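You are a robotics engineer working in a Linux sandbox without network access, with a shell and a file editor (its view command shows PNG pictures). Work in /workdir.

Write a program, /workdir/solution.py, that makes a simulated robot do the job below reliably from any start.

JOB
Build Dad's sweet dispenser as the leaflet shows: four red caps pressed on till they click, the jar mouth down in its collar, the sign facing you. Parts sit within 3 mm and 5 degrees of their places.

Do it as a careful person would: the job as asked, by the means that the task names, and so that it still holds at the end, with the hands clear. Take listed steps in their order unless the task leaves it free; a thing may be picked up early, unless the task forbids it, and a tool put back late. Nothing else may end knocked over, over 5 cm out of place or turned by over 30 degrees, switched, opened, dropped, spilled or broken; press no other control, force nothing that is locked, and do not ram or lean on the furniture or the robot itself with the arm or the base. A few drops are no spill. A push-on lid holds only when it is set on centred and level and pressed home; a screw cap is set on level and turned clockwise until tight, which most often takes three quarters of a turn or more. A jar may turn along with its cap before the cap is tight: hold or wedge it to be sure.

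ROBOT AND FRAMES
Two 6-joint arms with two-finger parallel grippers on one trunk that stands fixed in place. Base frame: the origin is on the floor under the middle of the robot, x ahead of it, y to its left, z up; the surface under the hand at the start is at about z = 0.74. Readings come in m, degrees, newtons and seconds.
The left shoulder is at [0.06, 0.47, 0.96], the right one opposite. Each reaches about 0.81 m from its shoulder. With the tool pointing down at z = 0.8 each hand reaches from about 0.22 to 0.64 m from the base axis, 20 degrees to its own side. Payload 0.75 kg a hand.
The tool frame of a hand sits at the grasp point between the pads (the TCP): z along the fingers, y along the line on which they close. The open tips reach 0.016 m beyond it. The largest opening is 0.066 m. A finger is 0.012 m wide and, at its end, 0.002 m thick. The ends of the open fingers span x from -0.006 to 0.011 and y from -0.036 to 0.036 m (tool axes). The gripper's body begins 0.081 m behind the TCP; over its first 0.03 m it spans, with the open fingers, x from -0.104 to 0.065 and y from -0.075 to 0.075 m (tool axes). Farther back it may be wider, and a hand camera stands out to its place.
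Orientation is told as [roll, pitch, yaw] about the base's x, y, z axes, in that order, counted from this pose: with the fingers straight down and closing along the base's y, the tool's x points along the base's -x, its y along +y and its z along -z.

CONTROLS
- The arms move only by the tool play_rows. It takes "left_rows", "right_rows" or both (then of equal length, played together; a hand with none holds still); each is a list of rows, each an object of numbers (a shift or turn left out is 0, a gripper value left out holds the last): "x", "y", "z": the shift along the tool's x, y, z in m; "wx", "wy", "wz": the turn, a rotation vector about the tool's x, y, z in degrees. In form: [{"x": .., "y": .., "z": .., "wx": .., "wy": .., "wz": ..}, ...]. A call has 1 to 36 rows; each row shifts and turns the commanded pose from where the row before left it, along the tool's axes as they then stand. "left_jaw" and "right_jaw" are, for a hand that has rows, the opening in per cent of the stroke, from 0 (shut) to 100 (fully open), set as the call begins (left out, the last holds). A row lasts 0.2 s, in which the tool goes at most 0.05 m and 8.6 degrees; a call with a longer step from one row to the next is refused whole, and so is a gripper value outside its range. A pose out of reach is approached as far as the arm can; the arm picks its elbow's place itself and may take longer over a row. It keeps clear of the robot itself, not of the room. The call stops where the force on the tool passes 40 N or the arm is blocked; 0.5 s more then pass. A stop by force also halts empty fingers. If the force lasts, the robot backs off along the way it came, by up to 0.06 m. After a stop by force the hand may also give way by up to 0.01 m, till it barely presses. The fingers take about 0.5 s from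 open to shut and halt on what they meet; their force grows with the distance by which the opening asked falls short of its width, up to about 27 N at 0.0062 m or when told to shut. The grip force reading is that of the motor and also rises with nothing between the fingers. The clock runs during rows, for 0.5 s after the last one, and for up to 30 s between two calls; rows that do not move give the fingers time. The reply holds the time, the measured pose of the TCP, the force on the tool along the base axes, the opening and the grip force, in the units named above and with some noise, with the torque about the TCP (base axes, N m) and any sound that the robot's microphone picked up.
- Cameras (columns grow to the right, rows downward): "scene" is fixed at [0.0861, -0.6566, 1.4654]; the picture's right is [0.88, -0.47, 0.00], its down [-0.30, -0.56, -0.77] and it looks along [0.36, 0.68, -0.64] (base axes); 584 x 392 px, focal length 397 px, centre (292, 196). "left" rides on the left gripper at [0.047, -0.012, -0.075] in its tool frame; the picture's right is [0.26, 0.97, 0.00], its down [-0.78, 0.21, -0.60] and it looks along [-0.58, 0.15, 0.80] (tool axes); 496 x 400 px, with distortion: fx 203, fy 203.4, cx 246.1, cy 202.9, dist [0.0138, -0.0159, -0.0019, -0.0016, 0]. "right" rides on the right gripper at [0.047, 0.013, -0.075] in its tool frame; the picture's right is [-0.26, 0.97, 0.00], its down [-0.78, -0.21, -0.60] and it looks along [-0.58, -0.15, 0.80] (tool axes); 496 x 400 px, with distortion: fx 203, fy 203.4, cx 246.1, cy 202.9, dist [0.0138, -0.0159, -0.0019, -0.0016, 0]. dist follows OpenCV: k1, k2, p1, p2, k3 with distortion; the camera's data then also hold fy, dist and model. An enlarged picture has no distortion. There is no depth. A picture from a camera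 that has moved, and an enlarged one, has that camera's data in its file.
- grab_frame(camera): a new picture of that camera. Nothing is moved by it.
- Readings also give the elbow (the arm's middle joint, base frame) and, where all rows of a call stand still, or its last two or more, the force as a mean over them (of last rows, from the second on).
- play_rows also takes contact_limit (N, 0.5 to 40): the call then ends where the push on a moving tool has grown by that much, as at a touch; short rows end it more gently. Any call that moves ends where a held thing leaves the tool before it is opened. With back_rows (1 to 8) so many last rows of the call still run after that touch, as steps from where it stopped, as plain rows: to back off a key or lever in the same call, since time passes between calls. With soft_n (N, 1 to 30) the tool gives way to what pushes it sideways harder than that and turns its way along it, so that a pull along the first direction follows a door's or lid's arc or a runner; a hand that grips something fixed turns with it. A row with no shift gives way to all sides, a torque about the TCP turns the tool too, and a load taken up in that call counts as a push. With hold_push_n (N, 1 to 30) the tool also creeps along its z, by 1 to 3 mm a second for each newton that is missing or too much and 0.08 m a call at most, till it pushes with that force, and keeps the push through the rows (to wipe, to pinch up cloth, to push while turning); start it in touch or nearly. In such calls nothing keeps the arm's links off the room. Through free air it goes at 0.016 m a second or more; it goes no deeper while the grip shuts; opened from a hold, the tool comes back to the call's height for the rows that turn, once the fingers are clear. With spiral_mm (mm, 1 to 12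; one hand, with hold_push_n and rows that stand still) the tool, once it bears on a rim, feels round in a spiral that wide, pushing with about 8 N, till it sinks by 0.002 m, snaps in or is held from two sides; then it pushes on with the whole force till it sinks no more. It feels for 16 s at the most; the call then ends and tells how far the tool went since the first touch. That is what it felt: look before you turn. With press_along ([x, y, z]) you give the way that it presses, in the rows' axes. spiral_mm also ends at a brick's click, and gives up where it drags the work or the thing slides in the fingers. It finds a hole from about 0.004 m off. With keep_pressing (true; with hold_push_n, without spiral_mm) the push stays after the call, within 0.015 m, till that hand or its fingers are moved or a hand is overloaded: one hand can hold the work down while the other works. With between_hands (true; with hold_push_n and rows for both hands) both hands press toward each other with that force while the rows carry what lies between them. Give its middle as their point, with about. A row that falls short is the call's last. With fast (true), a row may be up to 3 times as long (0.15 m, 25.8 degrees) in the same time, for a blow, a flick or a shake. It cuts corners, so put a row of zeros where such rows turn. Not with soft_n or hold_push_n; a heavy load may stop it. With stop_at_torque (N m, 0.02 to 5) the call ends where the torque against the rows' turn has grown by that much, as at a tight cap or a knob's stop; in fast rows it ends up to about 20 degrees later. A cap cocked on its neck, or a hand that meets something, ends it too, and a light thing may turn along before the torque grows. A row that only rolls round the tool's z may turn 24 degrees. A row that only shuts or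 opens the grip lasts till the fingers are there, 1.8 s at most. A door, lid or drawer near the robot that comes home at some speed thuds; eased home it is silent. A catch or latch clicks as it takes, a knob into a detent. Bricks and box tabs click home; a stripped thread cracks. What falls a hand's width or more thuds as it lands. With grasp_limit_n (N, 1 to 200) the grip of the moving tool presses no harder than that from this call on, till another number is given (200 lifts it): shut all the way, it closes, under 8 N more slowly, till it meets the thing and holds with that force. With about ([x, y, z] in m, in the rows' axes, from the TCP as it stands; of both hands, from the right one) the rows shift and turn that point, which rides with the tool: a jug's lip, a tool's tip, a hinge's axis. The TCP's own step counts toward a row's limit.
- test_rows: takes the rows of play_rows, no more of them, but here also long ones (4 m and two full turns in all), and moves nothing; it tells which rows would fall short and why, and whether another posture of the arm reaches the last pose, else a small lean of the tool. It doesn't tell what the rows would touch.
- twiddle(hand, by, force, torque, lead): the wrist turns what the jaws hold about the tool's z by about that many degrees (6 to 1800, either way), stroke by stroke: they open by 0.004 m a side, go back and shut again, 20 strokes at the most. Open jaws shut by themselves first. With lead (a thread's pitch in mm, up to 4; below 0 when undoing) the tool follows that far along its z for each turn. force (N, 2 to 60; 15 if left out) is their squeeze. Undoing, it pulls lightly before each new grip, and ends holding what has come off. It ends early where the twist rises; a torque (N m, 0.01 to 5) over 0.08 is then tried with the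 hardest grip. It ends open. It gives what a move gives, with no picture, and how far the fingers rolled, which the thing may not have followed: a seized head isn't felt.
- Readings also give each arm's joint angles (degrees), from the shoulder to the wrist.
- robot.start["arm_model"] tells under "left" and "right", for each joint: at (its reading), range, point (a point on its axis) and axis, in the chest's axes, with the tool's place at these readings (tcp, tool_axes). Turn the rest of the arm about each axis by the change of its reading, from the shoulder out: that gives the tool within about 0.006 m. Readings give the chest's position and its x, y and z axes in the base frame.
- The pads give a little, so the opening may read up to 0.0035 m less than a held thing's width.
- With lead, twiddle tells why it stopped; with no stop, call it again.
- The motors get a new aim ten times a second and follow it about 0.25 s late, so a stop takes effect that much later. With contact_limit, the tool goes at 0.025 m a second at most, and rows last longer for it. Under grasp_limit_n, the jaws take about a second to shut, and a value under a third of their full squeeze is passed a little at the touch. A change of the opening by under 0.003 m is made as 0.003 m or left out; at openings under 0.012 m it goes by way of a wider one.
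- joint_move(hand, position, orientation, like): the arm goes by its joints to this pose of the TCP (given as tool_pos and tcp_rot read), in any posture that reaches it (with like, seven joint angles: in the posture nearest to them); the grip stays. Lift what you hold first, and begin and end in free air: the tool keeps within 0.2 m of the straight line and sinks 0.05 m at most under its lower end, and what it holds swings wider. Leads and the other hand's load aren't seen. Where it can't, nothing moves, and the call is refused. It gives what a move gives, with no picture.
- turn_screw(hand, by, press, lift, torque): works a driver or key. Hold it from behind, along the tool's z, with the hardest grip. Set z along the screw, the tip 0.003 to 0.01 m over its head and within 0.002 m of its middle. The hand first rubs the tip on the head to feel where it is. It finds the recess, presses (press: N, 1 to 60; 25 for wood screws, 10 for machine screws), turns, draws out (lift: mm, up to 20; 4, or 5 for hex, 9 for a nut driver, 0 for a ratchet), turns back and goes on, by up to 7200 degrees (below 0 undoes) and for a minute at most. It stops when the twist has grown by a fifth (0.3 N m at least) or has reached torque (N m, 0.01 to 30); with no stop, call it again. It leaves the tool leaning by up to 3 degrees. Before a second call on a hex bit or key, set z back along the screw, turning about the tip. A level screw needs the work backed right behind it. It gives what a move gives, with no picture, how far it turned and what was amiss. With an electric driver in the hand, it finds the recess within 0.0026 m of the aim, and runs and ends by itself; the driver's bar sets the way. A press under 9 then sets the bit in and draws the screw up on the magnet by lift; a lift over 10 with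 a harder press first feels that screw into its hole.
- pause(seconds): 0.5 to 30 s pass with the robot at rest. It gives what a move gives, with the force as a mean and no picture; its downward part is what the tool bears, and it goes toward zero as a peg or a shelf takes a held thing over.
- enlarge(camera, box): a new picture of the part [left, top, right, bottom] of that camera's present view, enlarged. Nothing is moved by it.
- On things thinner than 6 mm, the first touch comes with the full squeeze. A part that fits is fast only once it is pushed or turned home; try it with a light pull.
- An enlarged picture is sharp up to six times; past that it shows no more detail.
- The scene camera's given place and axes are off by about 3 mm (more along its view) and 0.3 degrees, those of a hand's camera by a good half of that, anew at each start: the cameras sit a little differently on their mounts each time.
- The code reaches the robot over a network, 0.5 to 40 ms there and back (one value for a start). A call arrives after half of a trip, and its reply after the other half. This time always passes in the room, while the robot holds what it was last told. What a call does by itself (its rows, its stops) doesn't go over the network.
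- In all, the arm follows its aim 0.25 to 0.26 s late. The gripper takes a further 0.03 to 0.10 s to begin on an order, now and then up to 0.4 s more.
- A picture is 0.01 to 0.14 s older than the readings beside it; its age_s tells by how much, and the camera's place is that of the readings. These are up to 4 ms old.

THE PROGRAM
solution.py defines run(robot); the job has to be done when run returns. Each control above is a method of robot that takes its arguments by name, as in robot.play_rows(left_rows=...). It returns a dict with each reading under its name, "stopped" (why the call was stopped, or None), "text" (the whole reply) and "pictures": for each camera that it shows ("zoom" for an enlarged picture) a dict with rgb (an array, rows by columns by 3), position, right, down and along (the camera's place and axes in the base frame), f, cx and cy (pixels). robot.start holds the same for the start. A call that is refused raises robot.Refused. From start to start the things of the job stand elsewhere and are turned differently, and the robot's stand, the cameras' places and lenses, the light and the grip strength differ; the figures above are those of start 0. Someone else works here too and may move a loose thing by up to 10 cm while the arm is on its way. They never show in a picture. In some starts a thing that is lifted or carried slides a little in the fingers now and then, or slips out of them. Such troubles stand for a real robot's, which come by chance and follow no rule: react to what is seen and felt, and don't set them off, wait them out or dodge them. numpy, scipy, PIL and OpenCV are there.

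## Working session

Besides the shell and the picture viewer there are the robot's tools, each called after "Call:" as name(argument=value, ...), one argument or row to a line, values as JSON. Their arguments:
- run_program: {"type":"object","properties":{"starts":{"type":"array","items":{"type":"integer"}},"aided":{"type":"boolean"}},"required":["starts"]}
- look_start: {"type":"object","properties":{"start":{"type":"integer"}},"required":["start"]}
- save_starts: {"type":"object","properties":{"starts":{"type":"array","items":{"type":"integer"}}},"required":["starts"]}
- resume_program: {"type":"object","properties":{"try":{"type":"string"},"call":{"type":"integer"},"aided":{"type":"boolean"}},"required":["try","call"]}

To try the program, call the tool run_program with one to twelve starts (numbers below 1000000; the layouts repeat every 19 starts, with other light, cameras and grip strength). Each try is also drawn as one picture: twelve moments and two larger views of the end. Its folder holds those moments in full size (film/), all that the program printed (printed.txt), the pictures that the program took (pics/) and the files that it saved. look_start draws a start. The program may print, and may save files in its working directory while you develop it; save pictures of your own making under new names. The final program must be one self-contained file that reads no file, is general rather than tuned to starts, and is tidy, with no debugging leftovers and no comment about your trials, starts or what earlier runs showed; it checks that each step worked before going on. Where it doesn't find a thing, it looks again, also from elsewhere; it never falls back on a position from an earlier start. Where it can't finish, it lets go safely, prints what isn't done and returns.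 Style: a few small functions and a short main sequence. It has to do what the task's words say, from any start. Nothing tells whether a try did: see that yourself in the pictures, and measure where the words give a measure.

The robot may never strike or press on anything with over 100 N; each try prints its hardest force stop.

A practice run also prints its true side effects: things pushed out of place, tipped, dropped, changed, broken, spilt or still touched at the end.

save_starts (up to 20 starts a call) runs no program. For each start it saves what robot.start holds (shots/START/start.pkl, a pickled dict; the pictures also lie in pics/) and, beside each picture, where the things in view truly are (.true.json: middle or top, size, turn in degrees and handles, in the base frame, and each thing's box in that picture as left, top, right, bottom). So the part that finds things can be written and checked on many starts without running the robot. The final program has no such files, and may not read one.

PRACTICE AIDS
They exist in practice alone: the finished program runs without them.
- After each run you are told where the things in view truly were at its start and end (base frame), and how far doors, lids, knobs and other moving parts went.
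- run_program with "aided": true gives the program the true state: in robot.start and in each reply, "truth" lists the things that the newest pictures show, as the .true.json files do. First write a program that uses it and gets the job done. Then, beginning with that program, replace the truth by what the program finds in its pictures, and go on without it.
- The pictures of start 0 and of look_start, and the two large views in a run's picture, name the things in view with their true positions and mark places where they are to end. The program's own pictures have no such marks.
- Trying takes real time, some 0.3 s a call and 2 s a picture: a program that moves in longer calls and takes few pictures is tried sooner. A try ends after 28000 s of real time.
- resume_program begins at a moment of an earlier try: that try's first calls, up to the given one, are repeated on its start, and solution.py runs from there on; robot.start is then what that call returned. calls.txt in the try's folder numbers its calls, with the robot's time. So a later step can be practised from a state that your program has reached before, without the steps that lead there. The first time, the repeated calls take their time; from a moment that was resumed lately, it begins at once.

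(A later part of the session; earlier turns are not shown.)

Call:
run_program(
  starts=[206,207,208,209,210,211,212,213,214,215,216,217],
)

```text
start 206: the program ran to its end; ended at 1857 s after 961 calls; force stops 0; side effects: none; picture: runs/075_start206/film.png
truly, at the start (base frame, m): oak dispenser base middle [0.492, 0.011, 0.759], turned -92.0 degrees; sweet chute middle [0.495, 0.225, 0.765], turned -90.0 degrees; grooved side board middle [0.495, 0.34, 0.816], turned -90.0 degrees; grooved side board middle [0.495, 0.41, 0.816], turned -90.0 degrees; dosing drum middle [0.349, 0.258, 0.773], turned -90.0 degrees; dispenser panel middle [0.53, -0.27, 0.78], turned -90.0 degrees; acrylic pane middle [0.53, -0.362, 0.78], turned -90.0 degrees; collared top plate middle [0.35, -0.19, 0.759], turned -90.0 degrees; upturned glass jar middle [0.327, -0.37, 0.793], turned -62.0 degrees; sweet dish middle [0.368, 0.402, 0.755], turned -63.0 degrees; chalkboard sign middle [0.53, -0.178, 0.773], turned -90.0 degrees; dowel cap middle [0.46, -0.162, 0.754], turned -90.0 degrees; dowel cap middle [0.417, -0.271, 0.754], turned -55.0 degrees; dowel cap middle [0.46, -0.222, 0.754], turned -90.0 degrees; dowel cap middle [0.421, -0.362, 0.754], turned -57.0 degrees; woodwork tray middle [0.425, 0.31, 0.759], turned -90.0 degrees
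truly, at the end (base frame, m): oak dispenser base middle [0.368, 0.019, 0.759], turned -90.0 degrees; sweet chute middle [0.392, 0.019, 0.789], turned -90.0 degrees; grooved side board middle [0.392, -0.015, 0.824], turned 90.0 degrees; grooved side board middle [0.393, 0.053, 0.824], turned -90.0 degrees; dosing drum middle [0.393, 0.011, 0.844], turned -90.0 degrees; dispenser panel middle [0.427, 0.019, 0.84], turned -91.0 degrees; acrylic pane middle [0.359, 0.02, 0.84], turned 89.0 degrees; collared top plate middle [0.393, 0.02, 0.883], turned -90.0 degrees; upturned glass jar middle [0.392, 0.02, 0.929], turned 90.0 degrees; sweet dish middle [0.317, 0.019, 0.774], turned 11.0 degrees; chalkboard sign middle [0.306, -0.047, 0.783], turned -91.0 degrees; dowel cap middle [0.372, -0.015, 0.89], turned 177.0 degrees; dowel cap middle [0.413, 0.053, 0.89], turned 106.0 degrees; dowel cap middle [0.373, 0.053, 0.89], turned 162.0 degrees; dowel cap middle [0.412, -0.015, 0.89], turned -114.0 degrees; woodwork tray middle [0.425, 0.31, 0.759], turned -90.0 degrees
The dispenser is built.

start 207: the program ran to its end; ended at 1569 s after 840 calls; force stops 0; side effects: none; picture: runs/075_start207/film.png
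truly, at the start (base frame, m): oak dispenser base middle [0.557, -0.095, 0.759], turned -92.0 degrees; sweet chute middle [0.545, 0.125, 0.765], turned -90.0 degrees; grooved side board middle [0.545, 0.24, 0.816], turned -90.0 degrees; grooved side board middle [0.545, 0.31, 0.816], turned -90.0 degrees; dosing drum middle [0.399, 0.157, 0.773], turned -90.0 degrees; dispenser panel middle [0.576, -0.371, 0.78], turned -91.0 degrees; acrylic pane middle [0.575, -0.463, 0.78], turned -91.0 degrees; collared top plate middle [0.398, -0.288, 0.759], turned -91.0 degrees; upturned glass jar middle [0.385, -0.442, 0.793], turned -91.0 degrees; sweet dish middle [0.42, 0.29, 0.755], turned 16.0 degrees; chalkboard sign middle [0.578, -0.279, 0.773], turned -91.0 degrees; dowel cap middle [0.508, -0.261, 0.754], turned -91.0 degrees; dowel cap middle [0.481, -0.453, 0.754], turned -58.0 degrees; dowel cap middle [0.507, -0.321, 0.754], turned -91.0 degrees; dowel cap middle [0.437, -0.45, 0.754], turned 71.0 degrees; fittings tray middle [0.471, -0.369, 0.751], turned -91.0 degrees
truly, at the end (base frame, m): oak dispenser base middle [0.361, -0.053, 0.759], turned -90.0 degrees; sweet chute middle [0.387, -0.053, 0.789], turned -91.0 degrees; grooved side board middle [0.386, -0.019, 0.824], turned -90.0 degrees; grooved side board middle [0.386, -0.087, 0.824], turned 90.0 degrees; dosing drum middle [0.386, -0.06, 0.844], turned -90.0 degrees; acrylic pane middle [0.353, -0.053, 0.84], turned 90.0 degrees; collared top plate middle [0.385, -0.052, 0.883], turned 90.0 degrees; upturned glass jar middle [0.384, -0.051, 0.929], turned -91.0 degrees; sweet dish middle [0.31, -0.053, 0.774], turned -47.0 degrees; chalkboard sign middle [0.299, -0.118, 0.783], turned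 -91.0 degrees; dowel cap middle [0.366, -0.087, 0.89], turned 179.0 degrees; dowel cap middle [0.406, -0.019, 0.89], turned -149.0 degrees; dowel cap middle [0.366, -0.019, 0.89], turned -125.0 degrees; dowel cap middle [0.406, -0.087, 0.89], turned 24.0 degrees; fittings tray middle [0.471, -0.369, 0.751], turned -91.0 degrees
The dispenser is built.

start 208: the program ran to its end; ended at 1790 s after 961 calls; force stops 0; side effects: none; picture: runs/075_start208/film.png
truly, at the start (base frame, m): oak dispenser base middle [0.544, -0.026, 0.759], turned 77.0 degrees; sweet chute middle [0.545, 0.175, 0.765], turned -90.0 degrees; grooved side board middle [0.545, 0.29, 0.816], turned -90.0 degrees; grooved side board middle [0.545, 0.36, 0.816], turned -90.0 degrees; dosing drum middle [0.399, 0.207, 0.773], turned -90.0 degrees; dispenser panel middle [0.58, -0.32, 0.78], turned -90.0 degrees; acrylic pane middle [0.58, -0.412, 0.78], turned -90.0 degrees; collared top plate middle [0.399, -0.279, 0.759], turned -139.0 degrees; upturned glass jar middle [0.36, -0.39, 0.793], turned 180.0 degrees; sweet dish middle [0.425, 0.329, 0.755], turned -30.0 degrees; chalkboard sign middle [0.58, -0.228, 0.773], turned -90.0 degrees; dowel cap middle [0.51, -0.212, 0.754], turned -90.0 degrees; dowel cap middle [0.51, -0.392, 0.754], turned -90.0 degrees; dowel cap middle [0.51, -0.272, 0.754], turned -90.0 degrees; dowel cap middle [0.494, -0.353, 0.754], turned 149.0 degrees; woodwork tray middle [0.475, 0.26, 0.759], turned -90.0 degrees
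truly, at the end (base frame, m): oak dispenser base middle [0.366, -0.001, 0.759], turned -91.0 degrees; sweet chute middle [0.391, -0.001, 0.789], turned -91.0 degrees; grooved side board middle [0.39, -0.035, 0.824], turned 89.0 degrees; grooved side board middle [0.391, 0.033, 0.824], turned -91.0 degrees; dosing drum middle [0.391, -0.009, 0.844], turned -91.0 degrees; acrylic pane middle [0.357, -0.001, 0.84], turned 89.0 degrees; collared top plate middle [0.391, -0.001, 0.883], turned 89.0 degrees; upturned glass jar middle [0.39, 0.0, 0.929], turned -1.0 degrees; sweet dish middle [0.315, 0.0, 0.774], turned -137.0 degrees; chalkboard sign middle [0.302, -0.066, 0.783], turned -91.0 degrees; dowel cap middle [0.37, -0.035, 0.89], turned -106.0 degrees; dowel cap middle [0.411, 0.032, 0.89], turned 84.0 degrees; dowel cap middle [0.41, -0.036, 0.89], turned -46.0 degrees; dowel cap middle [0.371, 0.033, 0.89], turned 28.0 degrees
Mishap: the right arm was stopped: stopped in row 7 (right hand): the held thing left the tool; the commanded pose is now the measured one
The dispenser is built.

start 209: the program ran to its end; ended at 1742 s after 921 calls; force stops 0; side effects: none; picture: runs/075_start209/film.png
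truly, at the start (base frame, m): oak dispenser base middle [0.556, 0.034, 0.759], turned -95.0 degrees; sweet chute middle [0.545, 0.225, 0.765], turned -90.0 degrees; grooved side board middle [0.545, 0.34, 0.816], turned -90.0 degrees; grooved side board middle [0.545, 0.41, 0.816], turned -90.0 degrees; dosing drum middle [0.399, 0.257, 0.773], turned -90.0 degrees; dispenser panel middle [0.57, -0.27, 0.78], turned -91.0 degrees; acrylic pane middle [0.567, -0.362, 0.78], turned -91.0 degrees; collared top plate middle [0.385, -0.237, 0.759], turned -4.0 degrees; upturned glass jar middle [0.375, -0.371, 0.793], turned 89.0 degrees; sweet dish middle [0.382, 0.488, 0.749], turned -94.0 degrees; chalkboard sign middle [0.572, -0.178, 0.773], turned -91.0 degrees; dowel cap middle [0.502, -0.16, 0.754], turned -91.0 degrees; dowel cap middle [0.457, -0.304, 0.754], turned 67.0 degrees; dowel cap middle [0.501, -0.22, 0.754], turned -91.0 degrees; dowel cap middle [0.476, -0.352, 0.754], turned 119.0 degrees; woodwork tray middle [0.475, 0.31, 0.759], turned -90.0 degrees
truly, at the end (base frame, m): oak dispenser base middle [0.371, 0.01, 0.759], turned -91.0 degrees; sweet chute middle [0.397, 0.009, 0.789], turned -91.0 degrees; grooved side board middle [0.397, 0.043, 0.824], turned -91.0 degrees; grooved side board middle [0.396, -0.025, 0.824], turned 89.0 degrees; dosing drum middle [0.396, 0.002, 0.844], turned -91.0 degrees; acrylic pane middle [0.363, 0.009, 0.84], turned -91.0 degrees; collared top plate middle [0.396, 0.008, 0.883], turned -91.0 degrees; upturned glass jar middle [0.396, 0.007, 0.929], turned -1.0 degrees; sweet dish middle [0.32, 0.01, 0.774], turned 17.0 degrees; chalkboard sign middle [0.308, -0.056, 0.783], turned -91.0 degrees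; dowel cap middle [0.377, 0.043, 0.89], turned 165.0 degrees; dowel cap middle [0.417, 0.043, 0.89], turned -129.0 degrees; dowel cap middle [0.376, -0.025, 0.89], turned -50.0 degrees; dowel cap middle [0.416, -0.025, 0.89], turned 32.0 degrees; woodwork tray middle [0.477, 0.31, 0.759], turned -90.0 degrees
Mishap: the cap 3 is not where it was
The dispenser is built.

start 210: the program ran to its end; ended at 1833 s after 932 calls; force stops 0; side effects: none; picture: runs/075_start210/film.png
truly, at the start (base frame, m): oak dispenser base middle [0.553, 0.0, 0.759], turned -90.0 degrees; sweet chute middle [0.545, 0.225, 0.765], turned -90.0 degrees; grooved side board middle [0.545, 0.34, 0.816], turned -90.0 degrees; grooved side board middle [0.545, 0.41, 0.816], turned -90.0 degrees; dosing drum middle [0.399, 0.257, 0.773], turned -90.0 degrees; dispenser panel middle [0.58, -0.27, 0.78], turned -90.0 degrees; acrylic pane middle [0.58, -0.362, 0.78], turned -90.0 degrees; collared top plate middle [0.402, -0.218, 0.759], turned 30.0 degrees; upturned glass jar middle [0.419, -0.362, 0.793], turned -16.0 degrees; sweet dish middle [0.383, 0.409, 0.755], turned -122.0 degrees; chalkboard sign middle [0.58, -0.178, 0.773], turned -90.0 degrees; dowel cap middle [0.51, -0.162, 0.754], turned -90.0 degrees; dowel cap middle [0.483, -0.322, 0.754], turned -179.0 degrees; dowel cap middle [0.51, -0.222, 0.754], turned -90.0 degrees; dowel cap middle [0.51, -0.282, 0.754], turned -90.0 degrees; fittings tray middle [0.475, -0.27, 0.751], turned -90.0 degrees
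truly, at the end (base frame, m): oak dispenser base middle [0.359, 0.014, 0.759], turned -90.0 degrees; sweet chute middle [0.384, 0.014, 0.789], turned -90.0 degrees; grooved side board middle [0.384, 0.048, 0.824], turned -90.0 degrees; grooved side board middle [0.384, -0.02, 0.824], turned 90.0 degrees; dosing drum middle [0.384, 0.005, 0.844], turned -90.0 degrees; acrylic pane middle [0.351, 0.014, 0.84], turned -90.0 degrees; collared top plate middle [0.385, 0.014, 0.883], turned -90.0 degrees; upturned glass jar middle [0.384, 0.013, 0.929], turned 89.0 degrees; sweet dish middle [0.309, 0.014, 0.774], turned -18.0 degrees; chalkboard sign middle [0.296, -0.051, 0.783], turned -91.0 degrees; dowel cap middle [0.364, -0.02, 0.89], turned -46.0 degrees; dowel cap middle [0.364, 0.048, 0.89], turned 43.0 degrees; dowel cap middle [0.404, -0.02, 0.89], turned 31.0 degrees; dowel cap middle [0.404, 0.048, 0.89], turned 62.0 degrees; woodwork tray middle [0.475, 0.31, 0.759], turned -90.0 degrees
Mishap: the right arm was stopped: stopped in row 7 (right hand): the held thing left the tool; the commanded pose is now the measured one
Mishap: the base does not stand as planned
Mishap: the right side board has not come up with the hand
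The dispenser is built.

start 211: the program ran to its end; ended at 1815 s after 964 calls; force stops 0; side effects: none; picture: runs/075_start211/film.png
truly, at the start (base frame, m): oak dispenser base middle [0.479, -0.019, 0.759], turned -100.0 degrees; sweet chute middle [0.497, 0.184, 0.765], turned -90.0 degrees; grooved side board middle [0.496, 0.299, 0.816], turned -90.0 degrees; grooved side board middle [0.496, 0.369, 0.816], turned -90.0 degrees; dosing drum middle [0.351, 0.216, 0.773], turned -90.0 degrees; dispenser panel middle [0.527, -0.329, 0.78], turned -93.0 degrees; acrylic pane middle [0.523, -0.421, 0.78], turned -93.0 degrees; collared top plate middle [0.365, -0.25, 0.759], turned -73.0 degrees; upturned glass jar middle [0.323, -0.439, 0.793], turned 107.0 degrees; sweet dish middle [0.332, 0.445, 0.749], turned -95.0 degrees; chalkboard sign middle [0.532, -0.237, 0.773], turned -93.0 degrees; dowel cap middle [0.463, -0.218, 0.754], turned -93.0 degrees; dowel cap middle [0.431, -0.351, 0.754], turned -120.0 degrees; dowel cap middle [0.46, -0.278, 0.754], turned -93.0 degrees; dowel cap middle [0.391, -0.384, 0.754], turned 55.0 degrees; woodwork tray middle [0.427, 0.268, 0.759], turned -90.0 degrees
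truly, at the end (base frame, m): oak dispenser base middle [0.37, 0.004, 0.759], turned -91.0 degrees; sweet chute middle [0.395, 0.003, 0.789], turned -91.0 degrees; grooved side board middle [0.394, -0.031, 0.824], turned 89.0 degrees; grooved side board middle [0.395, 0.037, 0.824], turned -91.0 degrees; dosing drum middle [0.395, -0.005, 0.844], turned -91.0 degrees; acrylic pane middle [0.361, 0.004, 0.84], turned 89.0 degrees; collared top plate middle [0.394, 0.003, 0.883], turned 89.0 degrees; upturned glass jar middle [0.393, 0.003, 0.929], turned -90.0 degrees; sweet dish middle [0.32, 0.004, 0.774], turned -5.0 degrees; chalkboard sign middle [0.307, -0.061, 0.783], turned -92.0 degrees; dowel cap middle [0.374, -0.03, 0.89], turned 144.0 degrees; dowel cap middle [0.375, 0.038, 0.89], turned 137.0 degrees; dowel cap middle [0.414, -0.031, 0.89], turned -169.0 degrees; dowel cap middle [0.415, 0.037, 0.89], turned -157.0 degrees; fittings tray middle [0.424, -0.324, 0.751], turned -93.0 degrees; woodwork tray middle [0.427, 0.268, 0.759], turned -90.0 degrees
Mishap: the base is not where it was
The dispenser is built.

start 212: the program ran to its end; ended at 1597 s after 849 calls; force stops 0; side effects: none; picture: runs/075_start212/film.png
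truly, at the start (base frame, m): oak dispenser base middle [0.537, -0.095, 0.759], turned -92.0 degrees; sweet chute middle [0.545, 0.125, 0.765], turned -90.0 degrees; grooved side board middle [0.545, 0.24, 0.816], turned -90.0 degrees; grooved side board middle [0.545, 0.31, 0.816], turned -90.0 degrees; dosing drum middle [0.399, 0.157, 0.773], turned -90.0 degrees; dispenser panel middle [0.58, -0.37, 0.78], turned -90.0 degrees; acrylic pane middle [0.58, -0.462, 0.78], turned -90.0 degrees; collared top plate middle [0.422, -0.326, 0.759], turned -56.0 degrees; upturned glass jar middle [0.396, -0.43, 0.793], turned -84.0 degrees; sweet dish middle [0.446, 0.327, 0.755], turned 37.0 degrees; chalkboard sign middle [0.58, -0.278, 0.773], turned -90.0 degrees; dowel cap middle [0.51, -0.262, 0.754], turned -90.0 degrees; dowel cap middle [0.453, -0.419, 0.754], turned 13.0 degrees; dowel cap middle [0.51, -0.322, 0.754], turned -90.0 degrees; dowel cap middle [0.51, -0.382, 0.754], turned -90.0 degrees; woodwork tray middle [0.475, 0.21, 0.759], turned -90.0 degrees
truly, at the end (base frame, m): oak dispenser base middle [0.364, -0.054, 0.759], turned -90.0 degrees; sweet chute middle [0.39, -0.054, 0.789], turned -89.0 degrees; grooved side board middle [0.389, -0.088, 0.824], turned 90.0 degrees; grooved side board middle [0.389, -0.02, 0.824], turned -90.0 degrees; dosing drum middle [0.389, -0.062, 0.844], turned -89.0 degrees; acrylic pane middle [0.355, -0.054, 0.84], turned 90.0 degrees; collared top plate middle [0.39, -0.055, 0.883], turned 90.0 degrees; upturned glass jar middle [0.389, -0.054, 0.929], turned 90.0 degrees; sweet dish middle [0.313, -0.055, 0.774], turned 111.0 degrees; chalkboard sign middle [0.303, -0.12, 0.783], turned -90.0 degrees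; dowel cap middle [0.409, -0.088, 0.89], turned 16.0 degrees; dowel cap middle [0.409, -0.02, 0.89], turned -155.0 degrees; dowel cap middle [0.369, -0.088, 0.89], turned 168.0 degrees; dowel cap middle [0.369, -0.02, 0.89], turned -168.0 degrees; fittings tray middle [0.477, -0.37, 0.751], turned -90.0 degrees
The dispenser is built.

start 213: the program ran to its end; ended at 1711 s after 824 calls; force stops 0; side effects: none; picture: runs/075_start213/film.png
truly, at the start (base frame, m): oak dispenser base middle [0.437, -0.026, 0.759], turned -87.0 degrees; sweet chute middle [0.445, 0.175, 0.765], turned -90.0 degrees; grooved side board middle [0.445, 0.29, 0.816], turned -90.0 degrees; grooved side board middle [0.445, 0.36, 0.816], turned -90.0 degrees; dosing drum middle [0.299, 0.208, 0.773], turned -90.0 degrees; dispenser panel middle [0.481, -0.32, 0.78], turned -91.0 degrees; collared top plate middle [0.334, -0.226, 0.759], turned 161.0 degrees; upturned glass jar middle [0.293, -0.33, 0.793], turned 111.0 degrees; sweet dish middle [0.3, 0.355, 0.755], turned -90.0 degrees; chalkboard sign middle [0.483, -0.228, 0.773], turned -91.0 degrees; dowel cap middle [0.414, -0.21, 0.754], turned -91.0 degrees; dowel cap middle [0.383, -0.38, 0.754], turned 8.0 degrees; dowel cap middle [0.412, -0.27, 0.754], turned -91.0 degrees; dowel cap middle [0.393, -0.325, 0.754], turned -37.0 degrees; fittings tray middle [0.376, -0.318, 0.751], turned -91.0 degrees; woodwork tray middle [0.375, 0.26, 0.759], turned -90.0 degrees
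truly, at the end (base frame, m): oak dispenser base middle [0.365, -0.003, 0.759], turned -90.0 degrees; sweet chute middle [0.39, -0.003, 0.789], turned -90.0 degrees; grooved side board middle [0.39, -0.036, 0.824], turned 90.0 degrees; grooved side board middle [0.39, 0.032, 0.824], turned -90.0 degrees; dosing drum middle [0.39, -0.011, 0.844], turned -90.0 degrees; acrylic pane middle [0.356, -0.002, 0.84], turned 90.0 degrees; collared top plate middle [0.389, -0.002, 0.883], turned -90.0 degrees; upturned glass jar middle [0.39, -0.002, 0.929], turned 92.0 degrees; sweet dish middle [0.314, -0.003, 0.774], turned 14.0 degrees; chalkboard sign middle [0.303, -0.069, 0.783], turned -90.0 degrees; dowel cap middle [0.37, -0.036, 0.89], turned 146.0 degrees; dowel cap middle [0.41, 0.032, 0.89], turned -83.0 degrees; dowel cap middle [0.41, -0.036, 0.89], turned 149.0 degrees; dowel cap middle [0.37, 0.032, 0.89], turned 174.0 degrees; fittings tray middle [0.378, -0.317, 0.751], turned -91.0 degrees; woodwork tray middle [0.375, 0.26, 0.759], turned -90.0 degrees
The dispenser is built.

start 214: the program ran to its end; ended at 1792 s after 923 calls; force stops 0; side effects: none; picture: runs/075_start214/film.png
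truly, at the start (base frame, m): oak dispenser base middle [0.511, -0.135, 0.759], turned -77.0 degrees; sweet chute middle [0.545, 0.075, 0.765], turned -90.0 degrees; grooved side board middle [0.545, 0.19, 0.816], turned -90.0 degrees; grooved side board middle [0.545, 0.26, 0.816], turned -90.0 degrees; dosing drum middle [0.399, 0.107, 0.773], turned -90.0 degrees; dispenser panel middle [0.58, -0.42, 0.78], turned -90.0 degrees; acrylic pane middle [0.58, -0.512, 0.78], turned -90.0 degrees; collared top plate middle [0.4, -0.34, 0.759], turned -90.0 degrees; upturned glass jar middle [0.389, -0.537, 0.793], turned 179.0 degrees; sweet dish middle [0.44, 0.276, 0.755], turned -158.0 degrees; chalkboard sign middle [0.58, -0.328, 0.773], turned -90.0 degrees; dowel cap middle [0.51, -0.312, 0.754], turned -90.0 degrees; dowel cap middle [0.51, -0.492, 0.754], turned -90.0 degrees; dowel cap middle [0.51, -0.372, 0.754], turned -90.0 degrees; dowel cap middle [0.505, -0.453, 0.754], turned -23.0 degrees; woodwork tray middle [0.475, 0.16, 0.759], turned -90.0 degrees
truly, at the end (base frame, m): oak dispenser base middle [0.367, -0.103, 0.759], turned -90.0 degrees; sweet chute middle [0.393, -0.103, 0.789], turned -90.0 degrees; grooved side board middle [0.392, -0.137, 0.824], turned 90.0 degrees; grooved side board middle [0.392, -0.069, 0.824], turned -90.0 degrees; dosing drum middle [0.392, -0.111, 0.844], turned -90.0 degrees; acrylic pane middle [0.358, -0.103, 0.84], turned -90.0 degrees; collared top plate middle [0.392, -0.102, 0.883], turned 90.0 degrees; upturned glass jar middle [0.391, -0.103, 0.929], turned -3.0 degrees; sweet dish middle [0.316, -0.104, 0.774], turned -82.0 degrees; chalkboard sign middle [0.306, -0.169, 0.783], turned -90.0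 degrees; dowel cap middle [0.372, -0.137, 0.89], turned 78.0 degrees; dowel cap middle [0.372, -0.069, 0.89], turned -136.0 degrees; dowel cap middle [0.412, -0.137, 0.89], turned -41.0 degrees; dowel cap middle [0.412, -0.069, 0.89], turned 64.0 degrees; fittings tray middle [0.478, -0.421, 0.751], turned -90.0 degrees
Mishap: the left side board does not stand as planned
The dispenser is built.

start 215: the program ran to its end; ended at 1534 s after 813 calls; force stops 0; side effects: none; picture: runs/075_start215/film.png
truly, at the start (base frame, m): oak dispenser base middle [0.484, 0.076, 0.759], turned -87.0 degrees; sweet chute middle [0.495, 0.275, 0.765], turned -90.0 degrees; grooved side board middle [0.495, 0.39, 0.816], turned -90.0 degrees; grooved side board middle [0.495, 0.46, 0.816], turned -90.0 degrees; dosing drum middle [0.349, 0.308, 0.773], turned -90.0 degrees; dispenser panel middle [0.53, -0.22, 0.78], turned -90.0 degrees; acrylic pane middle [0.53, -0.312, 0.78], turned -90.0 degrees; collared top plate middle [0.35, -0.14, 0.759], turned -90.0 degrees; upturned glass jar middle [0.308, -0.236, 0.793], turned 68.0 degrees; sweet dish middle [0.35, 0.455, 0.755], turned -90.0 degrees; chalkboard sign middle [0.53, -0.128, 0.773], turned -90.0 degrees; dowel cap middle [0.46, -0.112, 0.754], turned -90.0 degrees; dowel cap middle [0.403, -0.216, 0.754], turned -48.0 degrees; dowel cap middle [0.46, -0.172, 0.754], turned -90.0 degrees; dowel cap middle [0.406, -0.292, 0.754], turned -173.0 degrees; woodwork tray middle [0.425, 0.36, 0.759], turned -90.0 degrees
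truly, at the end (base frame, m): oak dispenser base middle [0.362, 0.044, 0.759], turned -90.0 degrees; sweet chute middle [0.387, 0.044, 0.789], turned -90.0 degrees; grooved side board middle [0.388, 0.078, 0.824], turned -90.0 degrees; grooved side board middle [0.387, 0.01, 0.824], turned 90.0 degrees; dosing drum middle [0.387, 0.037, 0.844], turned -90.0 degrees; acrylic pane middle [0.354, 0.044, 0.84], turned -90.0 degrees; collared top plate middle [0.388, 0.043, 0.883], turned -90.0 degrees; upturned glass jar middle [0.389, 0.043, 0.929], turned -1.0 degrees; sweet dish middle [0.311, 0.044, 0.774], turned 15.0 degrees; chalkboard sign middle [0.3, -0.021, 0.783], turned -90.0 degrees; dowel cap middle [0.367, 0.01, 0.89], turned -32.0 degrees; dowel cap middle [0.368, 0.078, 0.89], turned 158.0 degrees; dowel cap middle [0.407, 0.01, 0.89], turned 29.0 degrees; dowel cap middle [0.408, 0.078, 0.89], turned -23.0 degrees; woodwork tray middle [0.425, 0.36, 0.759], turned -90.0 degrees
The dispenser is built.

start 216: the program ran to its end; ended at 2398 s after 1243 calls; force stops 0; side effects: none; picture: runs/075_start216/film.png
truly, at the start (base frame, m): oak dispenser base middle [0.426, -0.079, 0.759], turned -95.0 degrees; sweet chute middle [0.452, 0.13, 0.765], turned -89.0 degrees; grooved side board middle [0.45, 0.245, 0.816], turned -89.0 degrees; grooved side board middle [0.448, 0.315, 0.816], turned -89.0 degrees; dosing drum middle [0.306, 0.16, 0.773], turned -89.0 degrees; dispenser panel middle [0.48, -0.37, 0.78], turned -90.0 degrees; acrylic pane middle [0.48, -0.462, 0.78], turned -90.0 degrees; collared top plate middle [0.3, -0.29, 0.759], turned -90.0 degrees; upturned glass jar middle [0.286, -0.485, 0.793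], turned 28.0 degrees; sweet dish middle [0.327, 0.321, 0.755], turned -107.0 degrees; chalkboard sign middle [0.48, -0.278, 0.773], turned -90.0 degrees; dowel cap middle [0.41, -0.262, 0.754], turned -90.0 degrees; dowel cap middle [0.336, -0.367, 0.754], turned 124.0 degrees; dowel cap middle [0.41, -0.322, 0.754], turned -90.0 degrees; dowel cap middle [0.337, -0.427, 0.754], turned -82.0 degrees; fittings tray middle [0.375, -0.37, 0.751], turned -90.0 degrees
truly, at the end (base frame, m): oak dispenser base middle [0.36, -0.05, 0.759], turned -90.0 degrees; sweet chute middle [0.385, -0.051, 0.789], turned -90.0 degrees; grooved side board middle [0.386, -0.084, 0.824], turned 90.0 degrees; grooved side board middle [0.385, -0.016, 0.824], turned -90.0 degrees; dosing drum middle [0.385, -0.057, 0.844], turned -90.0 degrees; acrylic pane middle [0.352, -0.051, 0.84], turned -90.0 degrees; collared top plate middle [0.385, -0.051, 0.883], turned 90.0 degrees; upturned glass jar middle [0.386, -0.051, 0.929], turned 0.0 degrees; sweet dish middle [0.309, -0.05, 0.774], turned 177.0 degrees; chalkboard sign middle [0.299, -0.117, 0.783], turned -90.0 degrees; dowel cap middle [0.365, -0.016, 0.89], turned -166.0 degrees; dowel cap middle [0.406, -0.084, 0.89], turned 79.0 degrees; dowel cap middle [0.366, -0.084, 0.89], turned 162.0 degrees; fittings tray middle [0.373, -0.37, 0.751], turned -90.0 degrees
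Mishap: the sign does not sit right
Mishap: the sign is not where it was
Mishap: the sign is not to be found
Mishap: the sign is not to be found
Mishap: the sign is not to be found
Mishap: the sign is not to be found
Mishap: the sign is not to be found
Stopped: the sign is not to be found
Not in place: sign

start 217: the program ran to its end; ended at 1560 s after 825 calls; force stops 0; side effects: none; picture: runs/075_start217/film.png
truly, at the start (base frame, m): oak dispenser base middle [0.47, 0.083, 0.759], turned -90.0 degrees; sweet chute middle [0.495, 0.275, 0.765], turned -90.0 degrees; grooved side board middle [0.495, 0.39, 0.816], turned -90.0 degrees; grooved side board middle [0.495, 0.46, 0.816], turned -90.0 degrees; dosing drum middle [0.349, 0.307, 0.773], turned -90.0 degrees; dispenser panel middle [0.53, -0.22, 0.78], turned -90.0 degrees; acrylic pane middle [0.53, -0.312, 0.78], turned -90.0 degrees; collared top plate middle [0.35, -0.14, 0.759], turned -90.0 degrees; upturned glass jar middle [0.346, -0.312, 0.793], turned 76.0 degrees; sweet dish middle [0.383, 0.466, 0.755], turned -174.0 degrees; chalkboard sign middle [0.53, -0.128, 0.773], turned -90.0 degrees; dowel cap middle [0.46, -0.112, 0.754], turned -90.0 degrees; dowel cap middle [0.418, -0.199, 0.754], turned -15.0 degrees; dowel cap middle [0.46, -0.172, 0.754], turned -90.0 degrees; dowel cap middle [0.455, -0.261, 0.754], turned 7.0 degrees; fittings tray middle [0.425, -0.22, 0.751], turned -90.0 degrees
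truly, at the end (base frame, m): oak dispenser base middle [0.363, 0.042, 0.759], turned -90.0 degrees; sweet chute middle [0.388, 0.042, 0.789], turned -89.0 degrees; grooved side board middle [0.388, 0.008, 0.824], turned 90.0 degrees; grooved side board middle [0.388, 0.076, 0.824], turned -90.0 degrees; dosing drum middle [0.388, 0.034, 0.844], turned -90.0 degrees; dispenser panel middle [0.422, 0.043, 0.84], turned -90.0 degrees; acrylic pane middle [0.354, 0.042, 0.84], turned -90.0 degrees; collared top plate middle [0.389, 0.043, 0.883], turned -90.0 degrees; upturned glass jar middle [0.389, 0.044, 0.929], turned 0.0 degrees; sweet dish middle [0.312, 0.041, 0.774], turned -55.0 degrees; chalkboard sign middle [0.301, -0.025, 0.783], turned -90.0 degrees; dowel cap middle [0.368, 0.008, 0.89], turned -14.0 degrees; dowel cap middle [0.408, 0.076, 0.89], turned 137.0 degrees; dowel cap middle [0.408, 0.008, 0.89], turned -75.0 degrees; dowel cap middle [0.368, 0.076, 0.89], turned -127.0 degrees; woodwork tray middle [0.423, 0.36, 0.759], turned -90.0 degrees
The dispenser is built.
```

```bash
cd /workdir; ls runs/075_start216 runs/075_start216/film; ls runs/075_start216/pics | wc -l; cat runs/075_start216/printed.txt; grep -n "sign" src/*.py
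```

```text
runs/075_start216:
calls.txt
film
film.png
pics
printed.txt
solution.py

runs/075_start216/film:
00_0s.png
01_67s.png
02_158s.png
03_224s.png
04_359s.png
05_558s.png
06_859s.png
07_1120s.png
08_1381s.png
09_1621s.png
10_1997s.png
11_2398s.png
780
Mishap: the sign does not sit right
Mishap: the sign is not where it was
Mishap: the sign is not to be found
Mishap: the sign is not to be found
Mishap: the sign is not to be found
Mishap: the sign is not to be found
Mishap: the sign is not to be found
Stopped: the sign is not to be found
Not in place: sign
src/p2_kit.py:129:            Thing("dish", DISH, flat(0, -51, -5)), Thing("sign", SIGN, flat(66, -62, -10))]
src/p3_arm.py:215:            self.heading = np.where(moves, np.sign(end - self.goal), self.heading)
src/p4_see.py:131:                sign, T = (node in e.thing.chain()) - (node is e.view), node.pose
src/p4_see.py:132:                if sign:
src/p4_see.py:134:                    J[:, 6 * k:6 * k + 6] = sign * np.c_[gradient @ T[:3, :3], lever @ T[:3, :3]]
src/p6_grip.py:130:    wide, front = np.vstack([foot + 5 * np.sign(foot), foot / 2]), max(t.corners[:, 0].min() for t in bench.trays)
src/p7_job.py:127:    around = apply(seat.pose, part.shape.corners + 15 * np.sign(part.shape.corners) * [1, 1, 0])
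```

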